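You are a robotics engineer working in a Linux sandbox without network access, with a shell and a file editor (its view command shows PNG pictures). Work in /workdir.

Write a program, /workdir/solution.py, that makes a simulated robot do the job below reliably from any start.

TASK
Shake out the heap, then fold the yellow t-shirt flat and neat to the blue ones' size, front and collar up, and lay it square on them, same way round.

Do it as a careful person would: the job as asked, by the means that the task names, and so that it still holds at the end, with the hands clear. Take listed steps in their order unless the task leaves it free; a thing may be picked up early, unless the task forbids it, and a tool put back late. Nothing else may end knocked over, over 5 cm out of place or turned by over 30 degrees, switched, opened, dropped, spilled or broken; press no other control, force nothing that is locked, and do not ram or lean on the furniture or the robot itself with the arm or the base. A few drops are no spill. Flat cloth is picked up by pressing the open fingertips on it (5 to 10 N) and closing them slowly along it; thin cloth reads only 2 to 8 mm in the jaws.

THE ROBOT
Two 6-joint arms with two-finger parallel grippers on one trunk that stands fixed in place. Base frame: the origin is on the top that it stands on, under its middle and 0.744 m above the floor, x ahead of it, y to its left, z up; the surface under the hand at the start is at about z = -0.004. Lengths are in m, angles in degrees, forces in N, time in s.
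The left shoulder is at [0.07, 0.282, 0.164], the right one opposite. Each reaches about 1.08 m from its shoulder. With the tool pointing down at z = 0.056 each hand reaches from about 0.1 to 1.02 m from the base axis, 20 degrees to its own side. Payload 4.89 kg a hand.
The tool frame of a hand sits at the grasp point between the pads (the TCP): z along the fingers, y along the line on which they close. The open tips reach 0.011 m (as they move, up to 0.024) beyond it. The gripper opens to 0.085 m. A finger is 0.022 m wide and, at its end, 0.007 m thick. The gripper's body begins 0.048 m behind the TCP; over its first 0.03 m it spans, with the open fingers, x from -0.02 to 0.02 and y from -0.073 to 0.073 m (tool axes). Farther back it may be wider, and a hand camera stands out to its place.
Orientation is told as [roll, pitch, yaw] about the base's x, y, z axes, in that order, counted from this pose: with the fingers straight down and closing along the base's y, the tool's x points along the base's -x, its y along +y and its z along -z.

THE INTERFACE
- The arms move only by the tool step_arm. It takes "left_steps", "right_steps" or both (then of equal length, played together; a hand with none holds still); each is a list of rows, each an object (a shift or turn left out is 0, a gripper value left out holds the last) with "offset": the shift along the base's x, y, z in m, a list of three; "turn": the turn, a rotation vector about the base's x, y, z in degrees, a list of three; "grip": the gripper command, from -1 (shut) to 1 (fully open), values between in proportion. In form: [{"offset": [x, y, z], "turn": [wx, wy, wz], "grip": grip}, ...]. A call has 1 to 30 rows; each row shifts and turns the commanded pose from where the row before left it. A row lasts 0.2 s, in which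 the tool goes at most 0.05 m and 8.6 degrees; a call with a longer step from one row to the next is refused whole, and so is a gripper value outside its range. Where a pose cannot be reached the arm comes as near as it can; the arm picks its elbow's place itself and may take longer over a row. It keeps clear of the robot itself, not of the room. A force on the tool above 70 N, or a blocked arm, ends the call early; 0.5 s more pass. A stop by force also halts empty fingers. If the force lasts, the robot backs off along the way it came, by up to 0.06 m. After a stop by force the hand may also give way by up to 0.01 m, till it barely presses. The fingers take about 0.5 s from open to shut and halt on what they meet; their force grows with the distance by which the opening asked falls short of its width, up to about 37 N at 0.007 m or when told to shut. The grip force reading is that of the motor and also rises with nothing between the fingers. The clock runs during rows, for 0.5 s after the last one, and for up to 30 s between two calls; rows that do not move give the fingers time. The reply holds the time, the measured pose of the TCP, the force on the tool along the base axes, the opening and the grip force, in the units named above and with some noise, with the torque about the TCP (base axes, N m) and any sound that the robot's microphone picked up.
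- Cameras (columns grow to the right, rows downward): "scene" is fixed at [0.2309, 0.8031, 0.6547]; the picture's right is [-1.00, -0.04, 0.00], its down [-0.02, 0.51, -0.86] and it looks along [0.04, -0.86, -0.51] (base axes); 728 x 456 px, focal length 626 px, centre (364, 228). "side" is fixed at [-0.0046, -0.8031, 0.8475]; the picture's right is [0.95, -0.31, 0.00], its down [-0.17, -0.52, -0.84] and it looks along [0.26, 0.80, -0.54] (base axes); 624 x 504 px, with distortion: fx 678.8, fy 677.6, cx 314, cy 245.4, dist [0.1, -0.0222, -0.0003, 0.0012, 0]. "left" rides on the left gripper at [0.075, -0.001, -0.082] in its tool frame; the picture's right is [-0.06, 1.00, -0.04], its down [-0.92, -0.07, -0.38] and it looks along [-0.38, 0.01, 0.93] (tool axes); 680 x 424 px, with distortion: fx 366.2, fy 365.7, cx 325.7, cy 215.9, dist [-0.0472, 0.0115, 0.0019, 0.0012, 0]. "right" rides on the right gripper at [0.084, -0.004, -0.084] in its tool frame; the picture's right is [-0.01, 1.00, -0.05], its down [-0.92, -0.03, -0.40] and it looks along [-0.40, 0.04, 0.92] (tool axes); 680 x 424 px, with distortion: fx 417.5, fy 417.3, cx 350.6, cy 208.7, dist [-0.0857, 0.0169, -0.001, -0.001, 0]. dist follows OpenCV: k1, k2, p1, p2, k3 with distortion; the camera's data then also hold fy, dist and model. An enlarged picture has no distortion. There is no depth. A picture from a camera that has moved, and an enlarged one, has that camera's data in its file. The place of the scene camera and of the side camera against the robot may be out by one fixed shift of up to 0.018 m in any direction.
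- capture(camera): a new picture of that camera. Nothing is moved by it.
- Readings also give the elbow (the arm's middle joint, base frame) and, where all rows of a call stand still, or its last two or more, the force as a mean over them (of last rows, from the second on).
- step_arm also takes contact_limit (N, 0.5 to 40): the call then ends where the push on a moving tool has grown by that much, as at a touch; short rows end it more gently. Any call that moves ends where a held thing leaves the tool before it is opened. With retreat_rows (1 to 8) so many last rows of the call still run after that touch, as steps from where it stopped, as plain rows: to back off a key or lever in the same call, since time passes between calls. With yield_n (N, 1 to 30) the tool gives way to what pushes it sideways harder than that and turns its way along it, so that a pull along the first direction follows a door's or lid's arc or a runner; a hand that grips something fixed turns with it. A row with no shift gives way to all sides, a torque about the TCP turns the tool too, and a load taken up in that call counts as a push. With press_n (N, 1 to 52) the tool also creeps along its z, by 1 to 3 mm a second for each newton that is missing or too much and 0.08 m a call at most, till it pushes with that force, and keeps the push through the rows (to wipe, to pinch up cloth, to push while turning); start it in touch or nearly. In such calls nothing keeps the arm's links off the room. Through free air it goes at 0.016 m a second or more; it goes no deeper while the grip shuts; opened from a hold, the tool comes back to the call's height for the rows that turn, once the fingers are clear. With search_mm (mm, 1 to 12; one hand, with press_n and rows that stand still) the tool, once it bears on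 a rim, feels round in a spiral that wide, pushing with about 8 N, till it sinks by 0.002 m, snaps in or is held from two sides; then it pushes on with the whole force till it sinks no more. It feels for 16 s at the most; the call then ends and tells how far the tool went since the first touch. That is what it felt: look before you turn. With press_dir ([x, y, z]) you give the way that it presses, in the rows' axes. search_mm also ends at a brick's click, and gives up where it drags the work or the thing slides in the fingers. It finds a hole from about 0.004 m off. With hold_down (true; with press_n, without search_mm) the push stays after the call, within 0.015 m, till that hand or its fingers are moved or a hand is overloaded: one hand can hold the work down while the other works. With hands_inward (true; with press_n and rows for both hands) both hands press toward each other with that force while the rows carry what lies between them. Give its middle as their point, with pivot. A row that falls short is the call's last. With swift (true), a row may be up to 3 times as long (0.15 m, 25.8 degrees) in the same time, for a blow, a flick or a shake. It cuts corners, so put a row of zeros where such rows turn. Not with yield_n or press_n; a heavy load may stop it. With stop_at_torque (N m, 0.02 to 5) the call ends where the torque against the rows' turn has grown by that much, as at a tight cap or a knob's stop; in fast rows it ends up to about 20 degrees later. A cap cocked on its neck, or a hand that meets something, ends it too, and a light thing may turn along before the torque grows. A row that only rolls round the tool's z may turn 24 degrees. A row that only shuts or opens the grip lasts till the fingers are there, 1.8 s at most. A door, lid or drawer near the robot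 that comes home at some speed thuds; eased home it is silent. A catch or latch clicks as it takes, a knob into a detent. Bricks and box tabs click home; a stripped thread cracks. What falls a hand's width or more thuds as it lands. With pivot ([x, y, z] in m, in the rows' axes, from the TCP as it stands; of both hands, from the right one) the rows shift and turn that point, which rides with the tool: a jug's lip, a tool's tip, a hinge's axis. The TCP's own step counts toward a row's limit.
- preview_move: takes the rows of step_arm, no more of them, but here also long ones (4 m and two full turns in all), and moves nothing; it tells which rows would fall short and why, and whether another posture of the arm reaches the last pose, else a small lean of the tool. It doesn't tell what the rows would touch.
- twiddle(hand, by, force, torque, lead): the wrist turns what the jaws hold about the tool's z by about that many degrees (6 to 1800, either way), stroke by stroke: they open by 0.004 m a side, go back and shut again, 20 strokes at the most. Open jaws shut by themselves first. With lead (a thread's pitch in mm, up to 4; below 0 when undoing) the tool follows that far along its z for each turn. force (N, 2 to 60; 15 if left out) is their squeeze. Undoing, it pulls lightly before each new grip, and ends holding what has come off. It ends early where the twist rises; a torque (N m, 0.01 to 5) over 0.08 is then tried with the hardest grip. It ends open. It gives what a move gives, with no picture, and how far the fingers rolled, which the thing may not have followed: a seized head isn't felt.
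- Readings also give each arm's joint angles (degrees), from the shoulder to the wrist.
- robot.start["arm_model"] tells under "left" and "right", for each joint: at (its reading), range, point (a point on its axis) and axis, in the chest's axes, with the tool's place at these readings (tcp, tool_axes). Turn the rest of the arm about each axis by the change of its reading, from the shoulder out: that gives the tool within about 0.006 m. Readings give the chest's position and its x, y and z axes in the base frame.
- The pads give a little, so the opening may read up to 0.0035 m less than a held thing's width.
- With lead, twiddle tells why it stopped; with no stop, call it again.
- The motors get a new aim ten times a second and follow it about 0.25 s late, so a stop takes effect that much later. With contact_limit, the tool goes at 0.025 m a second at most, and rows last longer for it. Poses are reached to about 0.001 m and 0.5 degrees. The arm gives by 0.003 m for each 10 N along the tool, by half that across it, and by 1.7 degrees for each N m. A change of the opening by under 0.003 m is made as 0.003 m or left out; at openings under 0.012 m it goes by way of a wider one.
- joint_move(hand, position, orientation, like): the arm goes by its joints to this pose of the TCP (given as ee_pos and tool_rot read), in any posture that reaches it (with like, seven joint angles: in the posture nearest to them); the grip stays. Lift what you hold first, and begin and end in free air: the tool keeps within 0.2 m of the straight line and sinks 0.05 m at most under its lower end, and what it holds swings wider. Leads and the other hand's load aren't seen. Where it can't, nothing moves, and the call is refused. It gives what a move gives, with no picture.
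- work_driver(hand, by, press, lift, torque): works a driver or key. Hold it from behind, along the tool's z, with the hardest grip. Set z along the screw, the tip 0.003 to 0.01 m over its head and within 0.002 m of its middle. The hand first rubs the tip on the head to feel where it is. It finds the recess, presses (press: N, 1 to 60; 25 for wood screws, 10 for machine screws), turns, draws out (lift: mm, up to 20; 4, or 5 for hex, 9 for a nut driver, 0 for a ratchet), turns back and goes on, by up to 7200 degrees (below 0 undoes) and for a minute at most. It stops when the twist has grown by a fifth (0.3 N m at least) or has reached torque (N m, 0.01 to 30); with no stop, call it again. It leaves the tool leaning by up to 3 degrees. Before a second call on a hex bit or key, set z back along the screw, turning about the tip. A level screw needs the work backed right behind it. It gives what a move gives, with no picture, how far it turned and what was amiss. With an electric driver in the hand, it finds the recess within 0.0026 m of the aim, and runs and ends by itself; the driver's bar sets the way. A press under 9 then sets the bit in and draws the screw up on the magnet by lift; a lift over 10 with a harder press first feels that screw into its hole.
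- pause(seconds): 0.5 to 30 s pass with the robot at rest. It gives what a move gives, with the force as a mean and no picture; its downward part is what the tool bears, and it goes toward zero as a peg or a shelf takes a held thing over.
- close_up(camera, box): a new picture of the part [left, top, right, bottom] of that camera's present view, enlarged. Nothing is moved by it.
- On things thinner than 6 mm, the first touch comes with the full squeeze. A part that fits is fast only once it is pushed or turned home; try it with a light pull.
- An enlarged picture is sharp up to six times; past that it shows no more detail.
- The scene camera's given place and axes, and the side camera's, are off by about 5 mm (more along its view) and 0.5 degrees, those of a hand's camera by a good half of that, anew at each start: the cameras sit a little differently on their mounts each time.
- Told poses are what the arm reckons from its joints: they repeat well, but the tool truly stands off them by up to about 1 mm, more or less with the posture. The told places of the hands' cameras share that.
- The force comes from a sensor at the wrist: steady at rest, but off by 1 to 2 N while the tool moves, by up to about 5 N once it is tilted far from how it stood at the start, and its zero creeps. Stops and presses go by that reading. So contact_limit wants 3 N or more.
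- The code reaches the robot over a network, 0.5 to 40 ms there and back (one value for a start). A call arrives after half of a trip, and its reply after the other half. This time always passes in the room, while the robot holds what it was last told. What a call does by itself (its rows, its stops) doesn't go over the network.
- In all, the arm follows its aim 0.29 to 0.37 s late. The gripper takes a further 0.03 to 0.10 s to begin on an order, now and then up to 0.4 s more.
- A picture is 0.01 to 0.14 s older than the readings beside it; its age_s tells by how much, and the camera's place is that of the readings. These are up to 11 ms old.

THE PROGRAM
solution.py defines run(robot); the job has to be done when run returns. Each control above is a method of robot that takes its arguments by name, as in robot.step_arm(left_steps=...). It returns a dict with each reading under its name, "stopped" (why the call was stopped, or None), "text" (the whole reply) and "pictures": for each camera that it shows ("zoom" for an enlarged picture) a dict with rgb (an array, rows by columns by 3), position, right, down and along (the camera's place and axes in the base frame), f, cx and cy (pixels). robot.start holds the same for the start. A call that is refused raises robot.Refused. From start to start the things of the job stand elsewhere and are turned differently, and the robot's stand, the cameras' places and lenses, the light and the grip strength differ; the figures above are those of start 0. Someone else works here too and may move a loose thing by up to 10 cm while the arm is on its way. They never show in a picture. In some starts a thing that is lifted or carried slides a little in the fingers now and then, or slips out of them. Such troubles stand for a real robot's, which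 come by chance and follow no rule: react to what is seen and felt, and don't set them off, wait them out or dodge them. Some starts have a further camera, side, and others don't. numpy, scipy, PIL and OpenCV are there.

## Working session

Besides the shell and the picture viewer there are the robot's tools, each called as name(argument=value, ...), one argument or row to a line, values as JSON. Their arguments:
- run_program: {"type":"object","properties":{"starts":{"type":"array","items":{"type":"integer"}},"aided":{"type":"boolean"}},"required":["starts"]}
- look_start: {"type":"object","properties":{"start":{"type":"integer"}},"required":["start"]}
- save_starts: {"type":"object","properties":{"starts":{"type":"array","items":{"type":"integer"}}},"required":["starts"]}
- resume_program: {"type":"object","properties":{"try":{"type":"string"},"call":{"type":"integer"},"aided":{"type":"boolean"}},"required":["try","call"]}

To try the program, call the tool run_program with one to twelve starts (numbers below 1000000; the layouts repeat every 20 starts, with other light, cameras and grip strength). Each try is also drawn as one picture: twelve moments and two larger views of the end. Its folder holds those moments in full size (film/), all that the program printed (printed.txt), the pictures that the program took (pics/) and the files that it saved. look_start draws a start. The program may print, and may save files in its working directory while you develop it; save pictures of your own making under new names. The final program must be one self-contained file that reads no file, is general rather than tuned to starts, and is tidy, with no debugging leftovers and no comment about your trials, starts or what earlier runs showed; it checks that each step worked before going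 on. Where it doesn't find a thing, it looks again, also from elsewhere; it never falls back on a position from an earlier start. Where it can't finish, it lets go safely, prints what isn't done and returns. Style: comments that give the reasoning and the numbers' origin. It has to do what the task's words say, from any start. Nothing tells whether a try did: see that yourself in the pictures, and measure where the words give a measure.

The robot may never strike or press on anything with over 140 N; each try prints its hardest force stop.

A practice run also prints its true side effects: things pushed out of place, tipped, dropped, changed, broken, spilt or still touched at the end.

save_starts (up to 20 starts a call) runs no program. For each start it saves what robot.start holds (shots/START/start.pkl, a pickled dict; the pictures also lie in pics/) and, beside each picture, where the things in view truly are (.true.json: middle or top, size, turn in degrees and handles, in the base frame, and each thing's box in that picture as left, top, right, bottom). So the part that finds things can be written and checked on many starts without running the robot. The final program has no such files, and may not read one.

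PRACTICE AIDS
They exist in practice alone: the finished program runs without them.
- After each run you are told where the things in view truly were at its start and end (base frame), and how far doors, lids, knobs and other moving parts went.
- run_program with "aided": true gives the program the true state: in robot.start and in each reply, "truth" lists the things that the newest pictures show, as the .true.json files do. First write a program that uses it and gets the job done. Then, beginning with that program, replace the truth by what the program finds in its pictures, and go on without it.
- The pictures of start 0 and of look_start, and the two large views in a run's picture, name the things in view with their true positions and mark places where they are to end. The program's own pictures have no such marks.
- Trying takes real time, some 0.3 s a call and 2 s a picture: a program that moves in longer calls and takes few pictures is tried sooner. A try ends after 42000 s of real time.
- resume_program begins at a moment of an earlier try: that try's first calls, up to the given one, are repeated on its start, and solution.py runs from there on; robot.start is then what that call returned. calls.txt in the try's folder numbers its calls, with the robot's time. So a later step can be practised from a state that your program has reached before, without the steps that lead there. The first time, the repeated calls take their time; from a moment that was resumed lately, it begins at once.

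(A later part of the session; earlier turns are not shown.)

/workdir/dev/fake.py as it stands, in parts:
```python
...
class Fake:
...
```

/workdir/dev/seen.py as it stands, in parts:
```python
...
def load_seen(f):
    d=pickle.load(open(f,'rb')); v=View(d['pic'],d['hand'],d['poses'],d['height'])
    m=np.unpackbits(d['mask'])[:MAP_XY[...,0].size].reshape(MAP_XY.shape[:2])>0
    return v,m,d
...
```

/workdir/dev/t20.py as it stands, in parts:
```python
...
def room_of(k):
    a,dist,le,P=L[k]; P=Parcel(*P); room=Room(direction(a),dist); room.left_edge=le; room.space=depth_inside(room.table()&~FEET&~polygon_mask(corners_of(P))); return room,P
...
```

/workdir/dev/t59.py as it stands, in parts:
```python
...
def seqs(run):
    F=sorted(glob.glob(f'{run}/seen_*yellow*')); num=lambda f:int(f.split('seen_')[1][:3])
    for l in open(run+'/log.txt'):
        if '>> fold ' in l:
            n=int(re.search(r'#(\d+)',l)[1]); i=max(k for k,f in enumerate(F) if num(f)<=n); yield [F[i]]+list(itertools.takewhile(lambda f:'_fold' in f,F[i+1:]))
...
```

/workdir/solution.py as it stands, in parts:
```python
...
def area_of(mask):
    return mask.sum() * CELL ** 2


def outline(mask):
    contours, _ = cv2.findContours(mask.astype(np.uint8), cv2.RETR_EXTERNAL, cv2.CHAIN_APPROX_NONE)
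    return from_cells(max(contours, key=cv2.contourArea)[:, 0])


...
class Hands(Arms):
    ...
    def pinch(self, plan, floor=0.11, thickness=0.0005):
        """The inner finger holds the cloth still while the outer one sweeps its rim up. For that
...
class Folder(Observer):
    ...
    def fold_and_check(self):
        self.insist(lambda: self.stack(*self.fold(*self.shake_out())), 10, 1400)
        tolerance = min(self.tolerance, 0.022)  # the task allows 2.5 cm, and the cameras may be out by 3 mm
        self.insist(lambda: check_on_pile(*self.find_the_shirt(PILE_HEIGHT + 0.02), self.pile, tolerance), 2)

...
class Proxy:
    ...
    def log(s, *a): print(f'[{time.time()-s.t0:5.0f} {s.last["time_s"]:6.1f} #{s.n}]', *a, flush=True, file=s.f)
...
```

```bash
cd /workdir && cat > dev/fake2.py <<'EOF'
# smoke test of folding and stacking: the kinematic stand-in, with the views of a real run replayed
exec(open('/workdir/dev/fake.py').read().split("os.makedirs")[0]); exec(open('/workdir/dev/t59.py').read().split("if __name__=='__main__':\n  T")[0])
for run in sys.argv[1:]:
    os.chdir('/workdir'); S=list(seqs(run))[-1]; F=sorted(glob.glob(f'{run}/seen_*yellow*')); L=[load_seen(f) for f in S+F[-1:]]; d=L[0][2]
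    pick=[L[0],L[1],[l for l in L if 0.055<area_of(l[1])<0.088][0],L[-2],L[-1]]
    r=Fake(2); r.start=pickle.load(open(run+'/start.pkl','rb')); r.r={a:b for a,b in r.start.items() if a!='pictures'}; r.r['text']=''
    os.makedirs('/tmp/fake_start1',exist_ok=True); os.chdir('/tmp/fake_start1'); os.system('rm -f *')
    G={}; exec(open('/workdir/solution.py').read(),G); Fo=G['Folder']; n=[0]; pinch=Fo.pinch; pt=G['plan_tracks']; res=[]
    def survey(b): 
        b.room=G['Room'](*d['room'][:2]); b.room.left_edge,b.room.table_z=d['room'][2:]; b.pile=G['Parcel'](*d['pile']); b.room.space=room_of(d).space; b.shirt_area=outline(L[0][1])
    def pinch2(b,plan,*a,**k): n[0]+=1; return pinch(b,plan)
    def pt2(*a,**k):
        p=pt(*a,**k)
        if k.get('opening'): res.append(p and f'{p.hands[0][0]}{p.cost:.1f}')
        return p
    G['plan_tracks']=pt2; Fo.survey=survey; Fo.pinch=pinch2; Fo.find_the_pile=lambda b:None; Fo.search=lambda b,*a:pick[min(n[0],4)][:2]
    def work(b): b.survey(); b.fold_and_check()
    Fo.work=work; G['ONCE']=False; G.pop('oblique',None); G['run'](r); print(run,round(r.r['time_s']),res); os.system("grep -A12 EXC log.txt")
EOF
python3 dev/fake2.py runs/036_start14[023458] runs/036_start15[2479]
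```

```text
runs/036_start140 100 ['l0.0', 'l0.0', 'l0.0', 'l0.0', 'r3.4', 'r1.0']
Trying again: the shirt doesn't come to lie flat
Trying again: the shirt doesn't come to lie flat
runs/036_start142 851 []
runs/036_start143 99 ['l0.0', 'l0.0', 'l0.0', 'l0.0', 'r0.0', 'l0.0']
Trying again: the shirt doesn't come to lie flat
Trying again: the shirt doesn't come to lie flat
runs/036_start144 856 []
Trying again: the shirt doesn't come to lie flat
Trying again: the shirt doesn't come to lie flat
runs/036_start145 864 []
Trying again: the shirt's edges are off those of the pile
Not done: the shirt doesn't lie neatly folded on the pile: the shirt's edges are off those of the pile
runs/036_start148 104 ['l0.0', 'l0.0', 'l0.0', 'l0.6', 'r0.0', 'l0.0']
Trying again: the shirt doesn't come to lie flat
Trying again: the shirt doesn't come to lie flat
runs/036_start152 859 []
Trying again: the shirt doesn't come to lie flat
Trying again: the shirt doesn't come to lie flat
runs/036_start154 853 []
Trying again: the shirt doesn't come to lie flat
Trying again: the shirt doesn't come to lie flat
runs/036_start157 855 []
runs/036_start159 102 ['l0.0', 'l0.0', 'l0.0', 'l0.0', 'l0.0', 'l0.0']
```

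run_program(
  starts=[161,184,168,187,169,190,171,193,175,196,178,185],
  aided=true,
)

```text
start 161: the program ran to its end; ended at 851 s after 400 calls; force stops 0; side effects: none; picture: runs/037_start161/film.png
truly, at the start (base frame, m): yellow t-shirt middle [0.038, 0.154, 0.025], its own corners (two of the hem, then the upper outer ends) [[0.013, 0.132, 0.003], [0.039, 0.135, -0.004], [0.125, 0.096, -0.005], [-0.024, 0.237, -0.004]], the middle of its top edge [0.073, 0.186, -0.004], 22% lying open; folded blue t-shirt middle [0.368, -0.078, 0.024]; folded blue t-shirt middle [0.366, -0.07, 0.004]
truly, at the end (base frame, m): yellow t-shirt middle [0.284, 0.208, 0.003], its own corners (two of the hem, then the upper outer ends) [[0.133, 0.062, 0.011], [0.098, 0.129, 0.015], [0.363, 0.299, 0.008], [0.333, 0.281, 0.013]], the middle of its top edge [0.443, 0.301, -0.004], 51% lying open; folded blue t-shirt middle [0.368, -0.078, 0.024]; folded blue t-shirt middle [0.366, -0.07, 0.004]
Trying again: the shirt doesn't come to lie flat

start 184: the program ran to its end; ended at 684 s after 327 calls; force stops 0; side effects: none; picture: runs/037_start184/film.png
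truly, at the start (base frame, m): yellow t-shirt middle [0.178, -0.03, 0.023], its own corners (two of the hem, then the upper outer ends) [[0.146, -0.041, 0.001], [0.172, -0.048, -0.006], [0.236, -0.117, -0.007], [0.152, 0.07, -0.006]], the middle of its top edge [0.222, -0.013, -0.006], 22% lying open; folded blue t-shirt middle [0.289, -0.276, 0.022]; folded blue t-shirt middle [0.282, -0.272, 0.002]
truly, at the end (base frame, m): yellow t-shirt middle [0.274, -0.281, 0.043], its own corners (two of the hem, then the upper outer ends) [[0.363, -0.191, 0.034], [0.388, -0.316, 0.046], [0.288, -0.217, 0.047], [0.302, -0.292, 0.041]], the middle of its top edge [0.383, -0.273, 0.037], 27% lying open; folded blue t-shirt middle [0.289, -0.276, 0.02]; folded blue t-shirt middle [0.282, -0.272, 0.002]
Trying again: the folded shirt measures 0.214 by 0.193 m, not 0.207 by 0.172 m
Trying again: the folded shirt measures 0.214 by 0.197 m, not 0.207 by 0.172 m

start 168: the program ran to its end; ended at 715 s after 343 calls; force stops 0; side effects: none; picture: runs/037_start168/film.png
truly, at the start (base frame, m): yellow t-shirt middle [0.153, -0.19, 0.023], its own corners (two of the hem, then the upper outer ends) [[0.136, -0.219, 0.0], [0.16, -0.208, -0.007], [0.254, -0.219, -0.007], [0.069, -0.131, -0.006]], the middle of its top edge [0.176, -0.149, -0.006], 22% lying open; folded blue t-shirt middle [0.439, -0.317, 0.022]; folded blue t-shirt middle [0.431, -0.319, 0.002]
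truly, at the end (base frame, m): yellow t-shirt middle [0.434, -0.326, 0.044], its own corners (two of the hem, then the upper outer ends) [[0.459, -0.218, 0.033], [0.536, -0.275, 0.042], [0.402, -0.264, 0.049], [0.495, -0.343, 0.046]], the middle of its top edge [0.498, -0.236, 0.033], 26% lying open; folded blue t-shirt middle [0.44, -0.317, 0.021]; folded blue t-shirt middle [0.431, -0.319, 0.002]

start 187: the program ran to its end; ended at 600 s after 303 calls; force stops 0; side effects: none; picture: runs/037_start187/film.png
truly, at the start (base frame, m): yellow t-shirt middle [0.163, -0.066, 0.026], its own corners (two of the hem, then the upper outer ends) [[0.131, -0.074, 0.004], [0.156, -0.083, -0.003], [0.213, -0.157, -0.004], [0.147, 0.036, -0.003]], the middle of its top edge [0.209, -0.053, -0.003], 21% lying open; folded blue t-shirt middle [0.371, -0.418, 0.025]; folded blue t-shirt middle [0.366, -0.411, 0.005]
truly, at the end (base frame, m): yellow t-shirt middle [0.358, -0.411, 0.046], its own corners (two of the hem, then the upper outer ends) [[0.469, -0.377, 0.042], [0.441, -0.47, 0.053], [0.394, -0.366, 0.044], [0.37, -0.407, 0.045]], the middle of its top edge [0.465, -0.435, 0.04], 27% lying open; folded blue t-shirt middle [0.372, -0.418, 0.024]; folded blue t-shirt middle [0.366, -0.411, 0.005]

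start 169: the program ran to its end; ended at 673 s after 336 calls; force stops 0; side effects: none; picture: runs/037_start169/film.png
truly, at the start (base frame, m): yellow t-shirt middle [0.232, 0.018, 0.025], its own corners (two of the hem, then the upper outer ends) [[0.198, 0.013, 0.002], [0.223, 0.002, -0.004], [0.274, -0.077, -0.005], [0.222, 0.122, -0.004]], the middle of its top edge [0.278, 0.028, -0.004], 21% lying open; folded blue t-shirt middle [0.405, -0.255, 0.024]; folded blue t-shirt middle [0.398, -0.251, 0.004]
truly, at the end (base frame, m): yellow t-shirt middle [0.396, -0.253, 0.044], its own corners (two of the hem, then the upper outer ends) [[0.49, -0.161, 0.035], [0.506, -0.301, 0.044], [0.419, -0.209, 0.042], [0.387, -0.246, 0.054]], the middle of its top edge [0.508, -0.217, 0.036], 28% lying open; folded blue t-shirt middle [0.405, -0.256, 0.023]; folded blue t-shirt middle [0.398, -0.251, 0.004]
Trying again: the folded shirt measures 0.215 by 0.198 m, not 0.210 by 0.176 m
Trying again: the folded shirt measures 0.221 by 0.200 m, not 0.210 by 0.176 m

start 190: the program ran to its end; ended at 642 s after 316 calls; force stops 0; side effects: none; picture: runs/037_start190/film.png
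truly, at the start (base frame, m): yellow t-shirt middle [0.19, -0.127, 0.03], its own corners (two of the hem, then the upper outer ends) [[0.163, -0.149, 0.008], [0.19, -0.147, 0.001], [0.273, -0.189, 0.001], [0.131, -0.042, 0.001]], the middle of its top edge [0.225, -0.097, 0.001], 22% lying open; folded blue t-shirt middle [0.365, -0.433, 0.03]; folded blue t-shirt middle [0.361, -0.425, 0.01]
truly, at the end (base frame, m): yellow t-shirt middle [0.349, -0.424, 0.052], its own corners (two of the hem, then the upper outer ends) [[0.455, -0.439, 0.056], [0.417, -0.487, 0.052], [0.388, -0.381, 0.05], [0.35, -0.482, 0.054]], the middle of its top edge [0.459, -0.464, 0.049], 27% lying open; folded blue t-shirt middle [0.364, -0.433, 0.029]; folded blue t-shirt middle [0.361, -0.425, 0.009]
Trying again: the folded shirt measures 0.214 by 0.194 m, not 0.210 by 0.175 m

start 171: the program ran to its end; ended at 628 s after 325 calls; force stops 0; side effects: none; picture: runs/037_start171/film.png
truly, at the start (base frame, m): yellow t-shirt middle [0.17, 0.018, 0.025], its own corners (two of the hem, then the upper outer ends) [[0.143, -0.002, 0.003], [0.169, -0.001, -0.004], [0.251, -0.048, -0.004], [0.116, 0.106, -0.004]], the middle of its top edge [0.207, 0.047, -0.004], 21% lying open; folded blue t-shirt middle [0.544, -0.222, 0.025]; folded blue t-shirt middle [0.539, -0.215, 0.005]
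truly, at the end (base frame, m): yellow t-shirt middle [0.532, -0.218, 0.047], its own corners (two of the hem, then the upper outer ends) [[0.654, -0.219, 0.042], [0.618, -0.26, 0.043], [0.57, -0.152, 0.05], [0.514, -0.28, 0.051]], the middle of its top edge [0.642, -0.247, 0.038], 24% lying open; folded blue t-shirt middle [0.543, -0.222, 0.022]; folded blue t-shirt middle [0.539, -0.215, 0.004]
Trying again: the shirt's edges are off those of the pile

start 193: the program ran to its end; ended at 604 s after 297 calls; force stops 0; side effects: none; picture: runs/037_start193/film.png
truly, at the start (base frame, m): yellow t-shirt middle [0.271, 0.159, 0.025], its own corners (two of the hem, then the upper outer ends) [[0.239, 0.148, 0.003], [0.265, 0.141, -0.004], [0.33, 0.073, -0.004], [0.243, 0.259, -0.004]], the middle of its top edge [0.314, 0.177, -0.004], 22% lying open; folded blue t-shirt middle [0.326, -0.265, 0.025]; folded blue t-shirt middle [0.322, -0.258, 0.005]
truly, at the end (base frame, m): yellow t-shirt middle [0.314, -0.263, 0.046], its own corners (two of the hem, then the upper outer ends) [[0.422, -0.259, 0.041], [0.385, -0.369, 0.045], [0.338, -0.226, 0.043], [0.32, -0.271, 0.043]], the middle of its top edge [0.411, -0.315, 0.04], 28% lying open; folded blue t-shirt middle [0.326, -0.265, 0.023]; folded blue t-shirt middle [0.322, -0.258, 0.004]
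Trying again: the collar isn't in the middle

start 175: the program ran to its end; ended at 669 s after 343 calls; force stops 0; side effects: none; picture: runs/037_start175/film.png
truly, at the start (base frame, m): yellow t-shirt middle [0.26, 0.025, 0.029], its own corners (two of the hem, then the upper outer ends) [[0.229, 0.013, 0.007], [0.254, 0.007, 0.0], [0.32, -0.061, 0.0], [0.232, 0.125, 0.0]], the middle of its top edge [0.304, 0.042, 0.0], 21% lying open; folded blue t-shirt middle [0.438, -0.263, 0.029]; folded blue t-shirt middle [0.43, -0.265, 0.008]
truly, at the end (base frame, m): yellow t-shirt middle [0.431, -0.268, 0.049], its own corners (two of the hem, then the upper outer ends) [[0.45, -0.158, 0.049], [0.545, -0.208, 0.035], [0.395, -0.229, 0.053], [0.392, -0.265, 0.062]], the middle of its top edge [0.481, -0.165, 0.04], 26% lying open; folded blue t-shirt middle [0.438, -0.263, 0.026]; folded blue t-shirt middle [0.43, -0.265, 0.008]
Trying again: the collar isn't in the middle

start 196: the program ran to its end; ended at 871 s after 452 calls; force stops 0; side effects: none; picture: runs/037_start196/film.png
truly, at the start (base frame, m): yellow t-shirt middle [0.156, 0.129, 0.025], its own corners (two of the hem, then the upper outer ends) [[0.123, 0.134, 0.003], [0.142, 0.116, -0.004], [0.164, 0.025, -0.004], [0.182, 0.229, -0.003]], the middle of its top edge [0.202, 0.122, -0.003], 22% lying open
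truly, at the end (base frame, m): yellow t-shirt middle [0.45, 0.154, 0.001], its own corners (two of the hem, then the upper outer ends) [[0.568, -0.065, 0.004], [0.383, -0.063, 0.009], [0.38, 0.273, 0.018], [0.58, 0.232, -0.004]], the middle of its top edge [0.426, 0.348, -0.002], 70% lying open; folded blue t-shirt middle [0.203, -0.209, 0.024]; folded blue t-shirt middle [0.21, -0.204, 0.004]
Trying again: the shirt doesn't come to lie flat

start 178: the program ran to its end; ended at 570 s after 271 calls; force stops 0; side effects: none; picture: runs/037_start178/film.png
truly, at the start (base frame, m): yellow t-shirt middle [0.141, 0.123, 0.026], its own corners (two of the hem, then the upper outer ends) [[0.107, 0.122, 0.004], [0.129, 0.107, -0.003], [0.168, 0.022, -0.003], [0.147, 0.226, -0.003]], the middle of its top edge [0.188, 0.125, -0.003], 21% lying open; folded blue t-shirt middle [0.311, -0.188, 0.026]; folded blue t-shirt middle [0.305, -0.182, 0.005]
truly, at the end (base frame, m): yellow t-shirt middle [0.301, -0.188, 0.046], its own corners (two of the hem, then the upper outer ends) [[0.415, -0.173, 0.041], [0.402, -0.234, 0.043], [0.319, -0.135, 0.046], [0.308, -0.244, 0.05]], the middle of its top edge [0.411, -0.193, 0.041], 25% lying open; folded blue t-shirt middle [0.311, -0.189, 0.024]; folded blue t-shirt middle [0.305, -0.183, 0.005]
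Trying again: the collar isn't in the middle

start 185: the program ran to its end; ended at 578 s after 272 calls; force stops 0; side effects: none; picture: runs/037_start185/film.png
truly, at the start (base frame, m): yellow t-shirt middle [0.276, 0.149, 0.027], its own corners (two of the hem, then the upper outer ends) [[0.243, 0.142, 0.005], [0.267, 0.132, -0.002], [0.322, 0.056, -0.002], [0.262, 0.252, -0.002]], the middle of its top edge [0.321, 0.161, -0.002], 22% lying open; folded blue t-shirt middle [0.476, -0.171, 0.027]; folded blue t-shirt middle [0.469, -0.167, 0.007]
truly, at the end (base frame, m): yellow t-shirt middle [0.461, -0.176, 0.048], its own corners (two of the hem, then the upper outer ends) [[0.558, -0.138, 0.052], [0.573, -0.203, 0.046], [0.476, -0.129, 0.045], [0.501, -0.232, 0.053]], the middle of its top edge [0.576, -0.184, 0.045], 27% lying open; folded blue t-shirt middle [0.476, -0.172, 0.026]; folded blue t-shirt middle [0.469, -0.167, 0.006]
Trying again: the collar isn't in the middle
```

```bash
cd /workdir; cp -r src my/src_037; for r in runs/037*; do echo == $r; grep -E 'SLEEVE|PASS|!! (fold|check_on|stack|pinch|shake|lay|draw|spread)|pinch False|>> fold|EXC' $r/log.txt | grep -v folded_square | cut -c1-130; done; python3 dev/t68.py runs/037_*
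```

```text
== runs/037_start161
[ 3965  585.0 #264] == pinch False cpu 0.0
[ 3965  585.0 #264] !! spread_by_ends Missed()
[ 5255  803.0 #377] >> fold [[0.446, 0.311], [-0.841, -0.541], 0.976, '<(168,)>', '<(168,)>']
[ 5306  815.6 #383] SLEEVE -1 0.053 stroke False
[ 5386  839.5 #394] SLEEVE 1 0.02 stroke False
== runs/037_start168
[ 1005  214.7 #89] == pinch False cpu 0.0
[ 1005  214.7 #89] !! lay_flat Missed()
[ 1578  300.7 #127] >> fold [[0.353, -0.194], [-0.319, 0.948], 1.018, '<(168,)>', '<(168,)>']
[ 1702  316.6 #133] SLEEVE 1 0.076 stroke False
[ 1868  339.5 #144] SLEEVE -1 0.048 stroke False
[ 2113  385.6 #165] == pinch False cpu 0.1
[ 2390  419.1 #183] == pinch False cpu 0.1
[ 2704  469.4 #213] PASS OK
[ 2806  482.0 #222] == pinch False cpu 0.1
[ 2806  482.0 #222] !! draw_out Missed()
[ 3403  577.3 #269] >> fold [[0.366, -0.2], [-0.278, 0.961], 1.013, '<(168,)>', '<(168,)>']
[ 3478  588.7 #274] SLEEVE -1 0.029 stroke True
[ 3607  615.2 #288] SLEEVE 1 0.006 stroke True
[ 4044  709.9 #339] PASS OK
== runs/037_start169
[  722  150.0 #62] >> fold [[0.262, -0.018], [0.517, 0.856], 1.002, '<(168,)>', '<(168,)>']
[  813  162.6 #67] SLEEVE 1 0.012 stroke False
[  924  185.0 #78] SLEEVE -1 0.011 stroke False
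[ 1580  281.6 #130] !! check_on_pile Failed('the folded shirt measures 0.215 by 0.198 m, not 0.210 by 0.176 m')
[ 1583  284.3 #132] !! check_on_pile Failed('the folded shirt measures 0.217 by 0.196 m, not 0.210 by 0.176 m')
[ 1583  284.3 #132] PASS FAILED the folded shirt measures 0.217 by 0.196 m, not 0.210 by 0.176 m
[ 1675  297.0 #141] == pinch False cpu 0.1
[ 1675  297.0 #141] !! draw_out Missed()
[ 3168  515.3 #248] >> fold [[0.275, -0.032], [0.51, 0.86], 1.018, '<(168,)>', '<(168,)>']
[ 3241  526.2 #253] SLEEVE 1 0.066 stroke True
[ 3374  553.4 #266] SLEEVE -1 0.034 stroke True
[ 3725  618.4 #299] == pinch False cpu 0.1
[ 3995  662.9 #330] !! check_on_pile Failed('the folded shirt measures 0.221 by 0.200 m, not 0.210 by 0.176 m')
[ 3997  664.9 #332] !! check_on_pile Failed('the folded shirt measures 0.217 by 0.201 m, not 0.210 by 0.176 m')
[ 3997  664.9 #332] PASS FAILED the folded shirt measures 0.217 by 0.201 m, not 0.210 by 0.176 m
== runs/037_start171
[ 1156  209.7 #99] >> fold [[0.198, 0.044], [0.971, 0.238], 1.007, '<(168,)>', '<(168,)>']
[ 1238  220.9 #105] SLEEVE 1 0.075 stroke False
[ 1360  242.3 #116] SLEEVE -1 0.016 stroke False
[ 2026  340.2 #168] !! check_on_pile Failed("the shirt's edges are off those of the pile")
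[ 2029  342.6 #170] !! check_on_pile Failed("the shirt's edges are off those of the pile")
[ 2029  342.6 #170] PASS FAILED the shirt's edges are off those of the pile
[ 2143  355.9 #179] == pinch False cpu 0.1
[ 2143  355.9 #179] !! draw_out Missed()
[ 2237  366.9 #188] == pinch False cpu 0.1
[ 2237  366.9 #188] !! draw_out Missed()
[ 2326  378.9 #197] == pinch False cpu 0.1
[ 2326  378.9 #197] !! draw_out Missed()
[ 3056  489.4 #253] >> fold [[0.185, 0.047], [0.976, 0.216], 1.012, '<(168,)>', '<(168,)>']
[ 3129  501.8 #258] SLEEVE 1 0.055 stroke True
[ 3266  528.3 #271] SLEEVE -1 0.011 stroke True
[ 3802  622.2 #321] PASS OK
== runs/037_start175
[ 1583  242.5 #113] >> fold [[0.303, -0.084], [0.539, 0.842], 0.998, '<(168,)>', '<(168,)>']
[ 1680  254.6 #118] SLEEVE 1 0.081 stroke False
[ 1842  278.4 #129] SLEEVE -1 0.034 stroke False
[ 2473  372.3 #181] !! check_on_pile Failed("the collar isn't in the middle")
[ 2475  373.9 #183] !! check_on_pile Failed("the shirt's edges are off those of the pile")
[ 2475  373.9 #183] PASS FAILED the shirt's edges are off those of the pile
[ 2577  386.2 #192] == pinch False cpu 0.1
[ 2577  386.2 #192] !! draw_out Missed()
[ 2673  399.4 #201] == pinch False cpu 0.1
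[ 2673  399.4 #201] !! draw_out Missed()
[ 2795  416.1 #210] == pinch False cpu 0.1
[ 2795  416.1 #210] !! draw_out Missed()
[ 2889  430.3 #219] == pinch False cpu 0.1
[ 2889  430.3 #219] !! draw_out Missed()
[ 3610  520.4 #266] >> fold [[0.579, 0.212], [-0.885, -0.465], 0.989, '<(168,)>', '<(168,)>']
[ 3703  534.3 #272] SLEEVE 1 0.067 stroke True
[ 3827  562.3 #286] SLEEVE -1 0.043 stroke True
[ 4260  663.3 #339] PASS OK
== runs/037_start178
[  797  159.5 #62] >> fold [[0.281, -0.025], [0.483, 0.875], 0.999, '<(168,)>', '<(168,)>']
[  904  172.2 #68] SLEEVE 1 0.056 stroke False
[ 1025  196.7 #79] SLEEVE -1 0.016 stroke False
[ 1654  294.3 #131] !! check_on_pile Failed("the collar isn't in the middle")
[ 1656  295.9 #133] !! check_on_pile Failed("the collar isn't in the middle")
[ 1656  295.9 #133] PASS FAILED the collar isn't in the middle
[ 1774  311.6 #142] == pinch False cpu 0.2
[ 1774  311.6 #142] !! draw_out Missed()
[ 1936  329.7 #151] == pinch False cpu 0.1
[ 1936  329.7 #151] !! draw_out Missed()
[ 2640  426.1 #197] >> fold [[0.273, -0.027], [0.495, 0.869], 1.008, '<(168,)>', '<(168,)>']
[ 2728  439.0 #202] SLEEVE 1 0.052 stroke True
[ 2887  466.8 #215] SLEEVE -1 0.016 stroke True
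[ 3492  561.5 #267] PASS OK
== runs/037_start184
[ 1694  292.1 #125] >> fold [[0.182, -0.053], [0.599, 0.801], 1.011, '<(168,)>', '<(168,)>']
[ 1826  303.6 #130] SLEEVE -1 0.059 stroke True
[ 2005  331.7 #144] SLEEVE 1 0.025 stroke True
[ 2688  440.1 #200] !! check_on_pile Failed('the folded shirt measures 0.214 by 0.193 m, not 0.207 by 0.172 m')
[ 2691  442.6 #202] !! check_on_pile Failed('the folded shirt measures 0.211 by 0.193 m, not 0.207 by 0.172 m')
[ 2691  442.6 #202] PASS FAILED the folded shirt measures 0.211 by 0.193 m, not 0.207 by 0.172 m
[ 3358  534.7 #249] >> fold [[0.174, 0.033], [0.671, 0.741], 0.998, '<(168,)>', '<(168,)>']
[ 3445  549.8 #256] SLEEVE 1 0.041 stroke False
[ 3587  573.8 #268] SLEEVE -1 0.034 stroke False
[ 4085  674.9 #321] !! check_on_pile Failed('the folded shirt measures 0.214 by 0.197 m, not 0.207 by 0.172 m')
[ 4087  676.3 #323] !! check_on_pile Failed('the folded shirt measures 0.211 by 0.195 m, not 0.207 by 0.172 m')
[ 4087  676.3 #323] PASS FAILED the folded shirt measures 0.211 by 0.195 m, not 0.207 by 0.172 m
== runs/037_start185
[ 2682  435.1 #196] >> fold [[0.172, 0.137], [1.0, 0.02], 1.02, '<(168,)>', '<(168,)>']
[ 2782  447.3 #202] SLEEVE 1 0.016 stroke True
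[ 2906  471.8 #214] SLEEVE -1 0.015 stroke True
[ 3447  571.6 #266] !! check_on_pile Failed("the collar isn't in the middle")
[ 3449  573.3 #268] !! check_on_pile Failed("the collar isn't in the middle")
[ 3449  573.3 #268] PASS FAILED the collar isn't in the middle
== runs/037_start187
[ 1128  212.1 #95] >> fold [[0.187, -0.006], [1.0, 0.012], 1.032, '<(168,)>', '<(168,)>']
[ 1207  225.8 #100] SLEEVE 1 0.027 stroke True
[ 1383  254.8 #115] SLEEVE -1 0.014 stroke True
[ 2055  346.5 #167] PASS OK
[ 2993  473.9 #233] >> fold [[0.192, 0.008], [0.995, 0.103], 1.029, '<(168,)>', '<(168,)>']
[ 3090  486.6 #238] SLEEVE 1 0.054 stroke False
[ 3211  509.9 #249] SLEEVE -1 0.045 stroke False
[ 3765  594.9 #299] PASS OK
== runs/037_start190
[  832  177.9 #79] >> fold [[0.348, -0.093], [0.374, 0.927], 1.001, '<(168,)>', '<(168,)>']
[  909  190.8 #84] SLEEVE -1 0.014 stroke True
[ 1018  213.7 #95] SLEEVE 1 0.007 stroke True
[ 1634  307.8 #147] !! check_on_pile Failed('the folded shirt measures 0.214 by 0.194 m, not 0.210 by 0.175 m')
[ 1637  309.3 #149] !! check_on_pile Failed('the folded shirt measures 0.215 by 0.196 m, not 0.210 by 0.175 m')
[ 1637  309.3 #149] PASS FAILED the folded shirt measures 0.215 by 0.196 m, not 0.210 by 0.175 m
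[ 3030  508.2 #244] >> fold [[0.347, -0.081], [0.383, 0.924], 1.005, '<(168,)>', '<(168,)>']
[ 3097  519.5 #249] SLEEVE 1 0.011 stroke False
[ 3206  543.4 #260] SLEEVE -1 0.008 stroke False
[ 3794  636.5 #312] PASS OK
== runs/037_start193
[ 1213  229.9 #100] >> fold [[0.319, -0.087], [0.489, 0.872], 1.017, '<(168,)>', '<(168,)>']
[ 1297  241.1 #105] SLEEVE 1 0.044 stroke True
[ 1437  271.4 #119] SLEEVE -1 0.012 stroke True
[ 2123  368.2 #170] PASS OK
[ 2225  379.4 #179] == pinch False cpu 0.1
[ 2225  379.4 #179] !! draw_out Missed()
[ 2830  466.1 #225] >> fold [[0.368, -0.062], [0.436, 0.9], 1.01, '<(168,)>', '<(168,)>']
[ 2917  477.4 #230] SLEEVE 1 0.052 stroke False
[ 3031  500.8 #241] SLEEVE -1 0.041 stroke False
[ 3591  596.2 #291] !! check_on_pile Failed("the collar isn't in the middle")
[ 3593  597.9 #293] PASS OK
== runs/037_start196
[ 1195  213.6 #89] >> fold [[0.431, 0.33], [-0.043, -0.999], 0.987, '<(168,)>', '<(168,)>']
[ 1274  224.2 #94] SLEEVE 1 0.058 stroke True
[ 1410  251.0 #108] SLEEVE -1 0.052 stroke True
[ 2076  344.8 #163] PASS OK
[ 2183  358.5 #172] == pinch False cpu 0.1
[ 2183  358.5 #172] !! draw_out Missed()
[ 2345  392.7 #194] == pinch False cpu 0.0
[ 2345  392.7 #194] !! draw_out Missed()
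[ 5216  848.2 #441] >> fold [[0.429, 0.351], [-0.025, -1.0], 0.995, '<(168,)>', '<(168,)>']
[ 5257  859.4 #446] SLEEVE -1 0.061 stroke False
```

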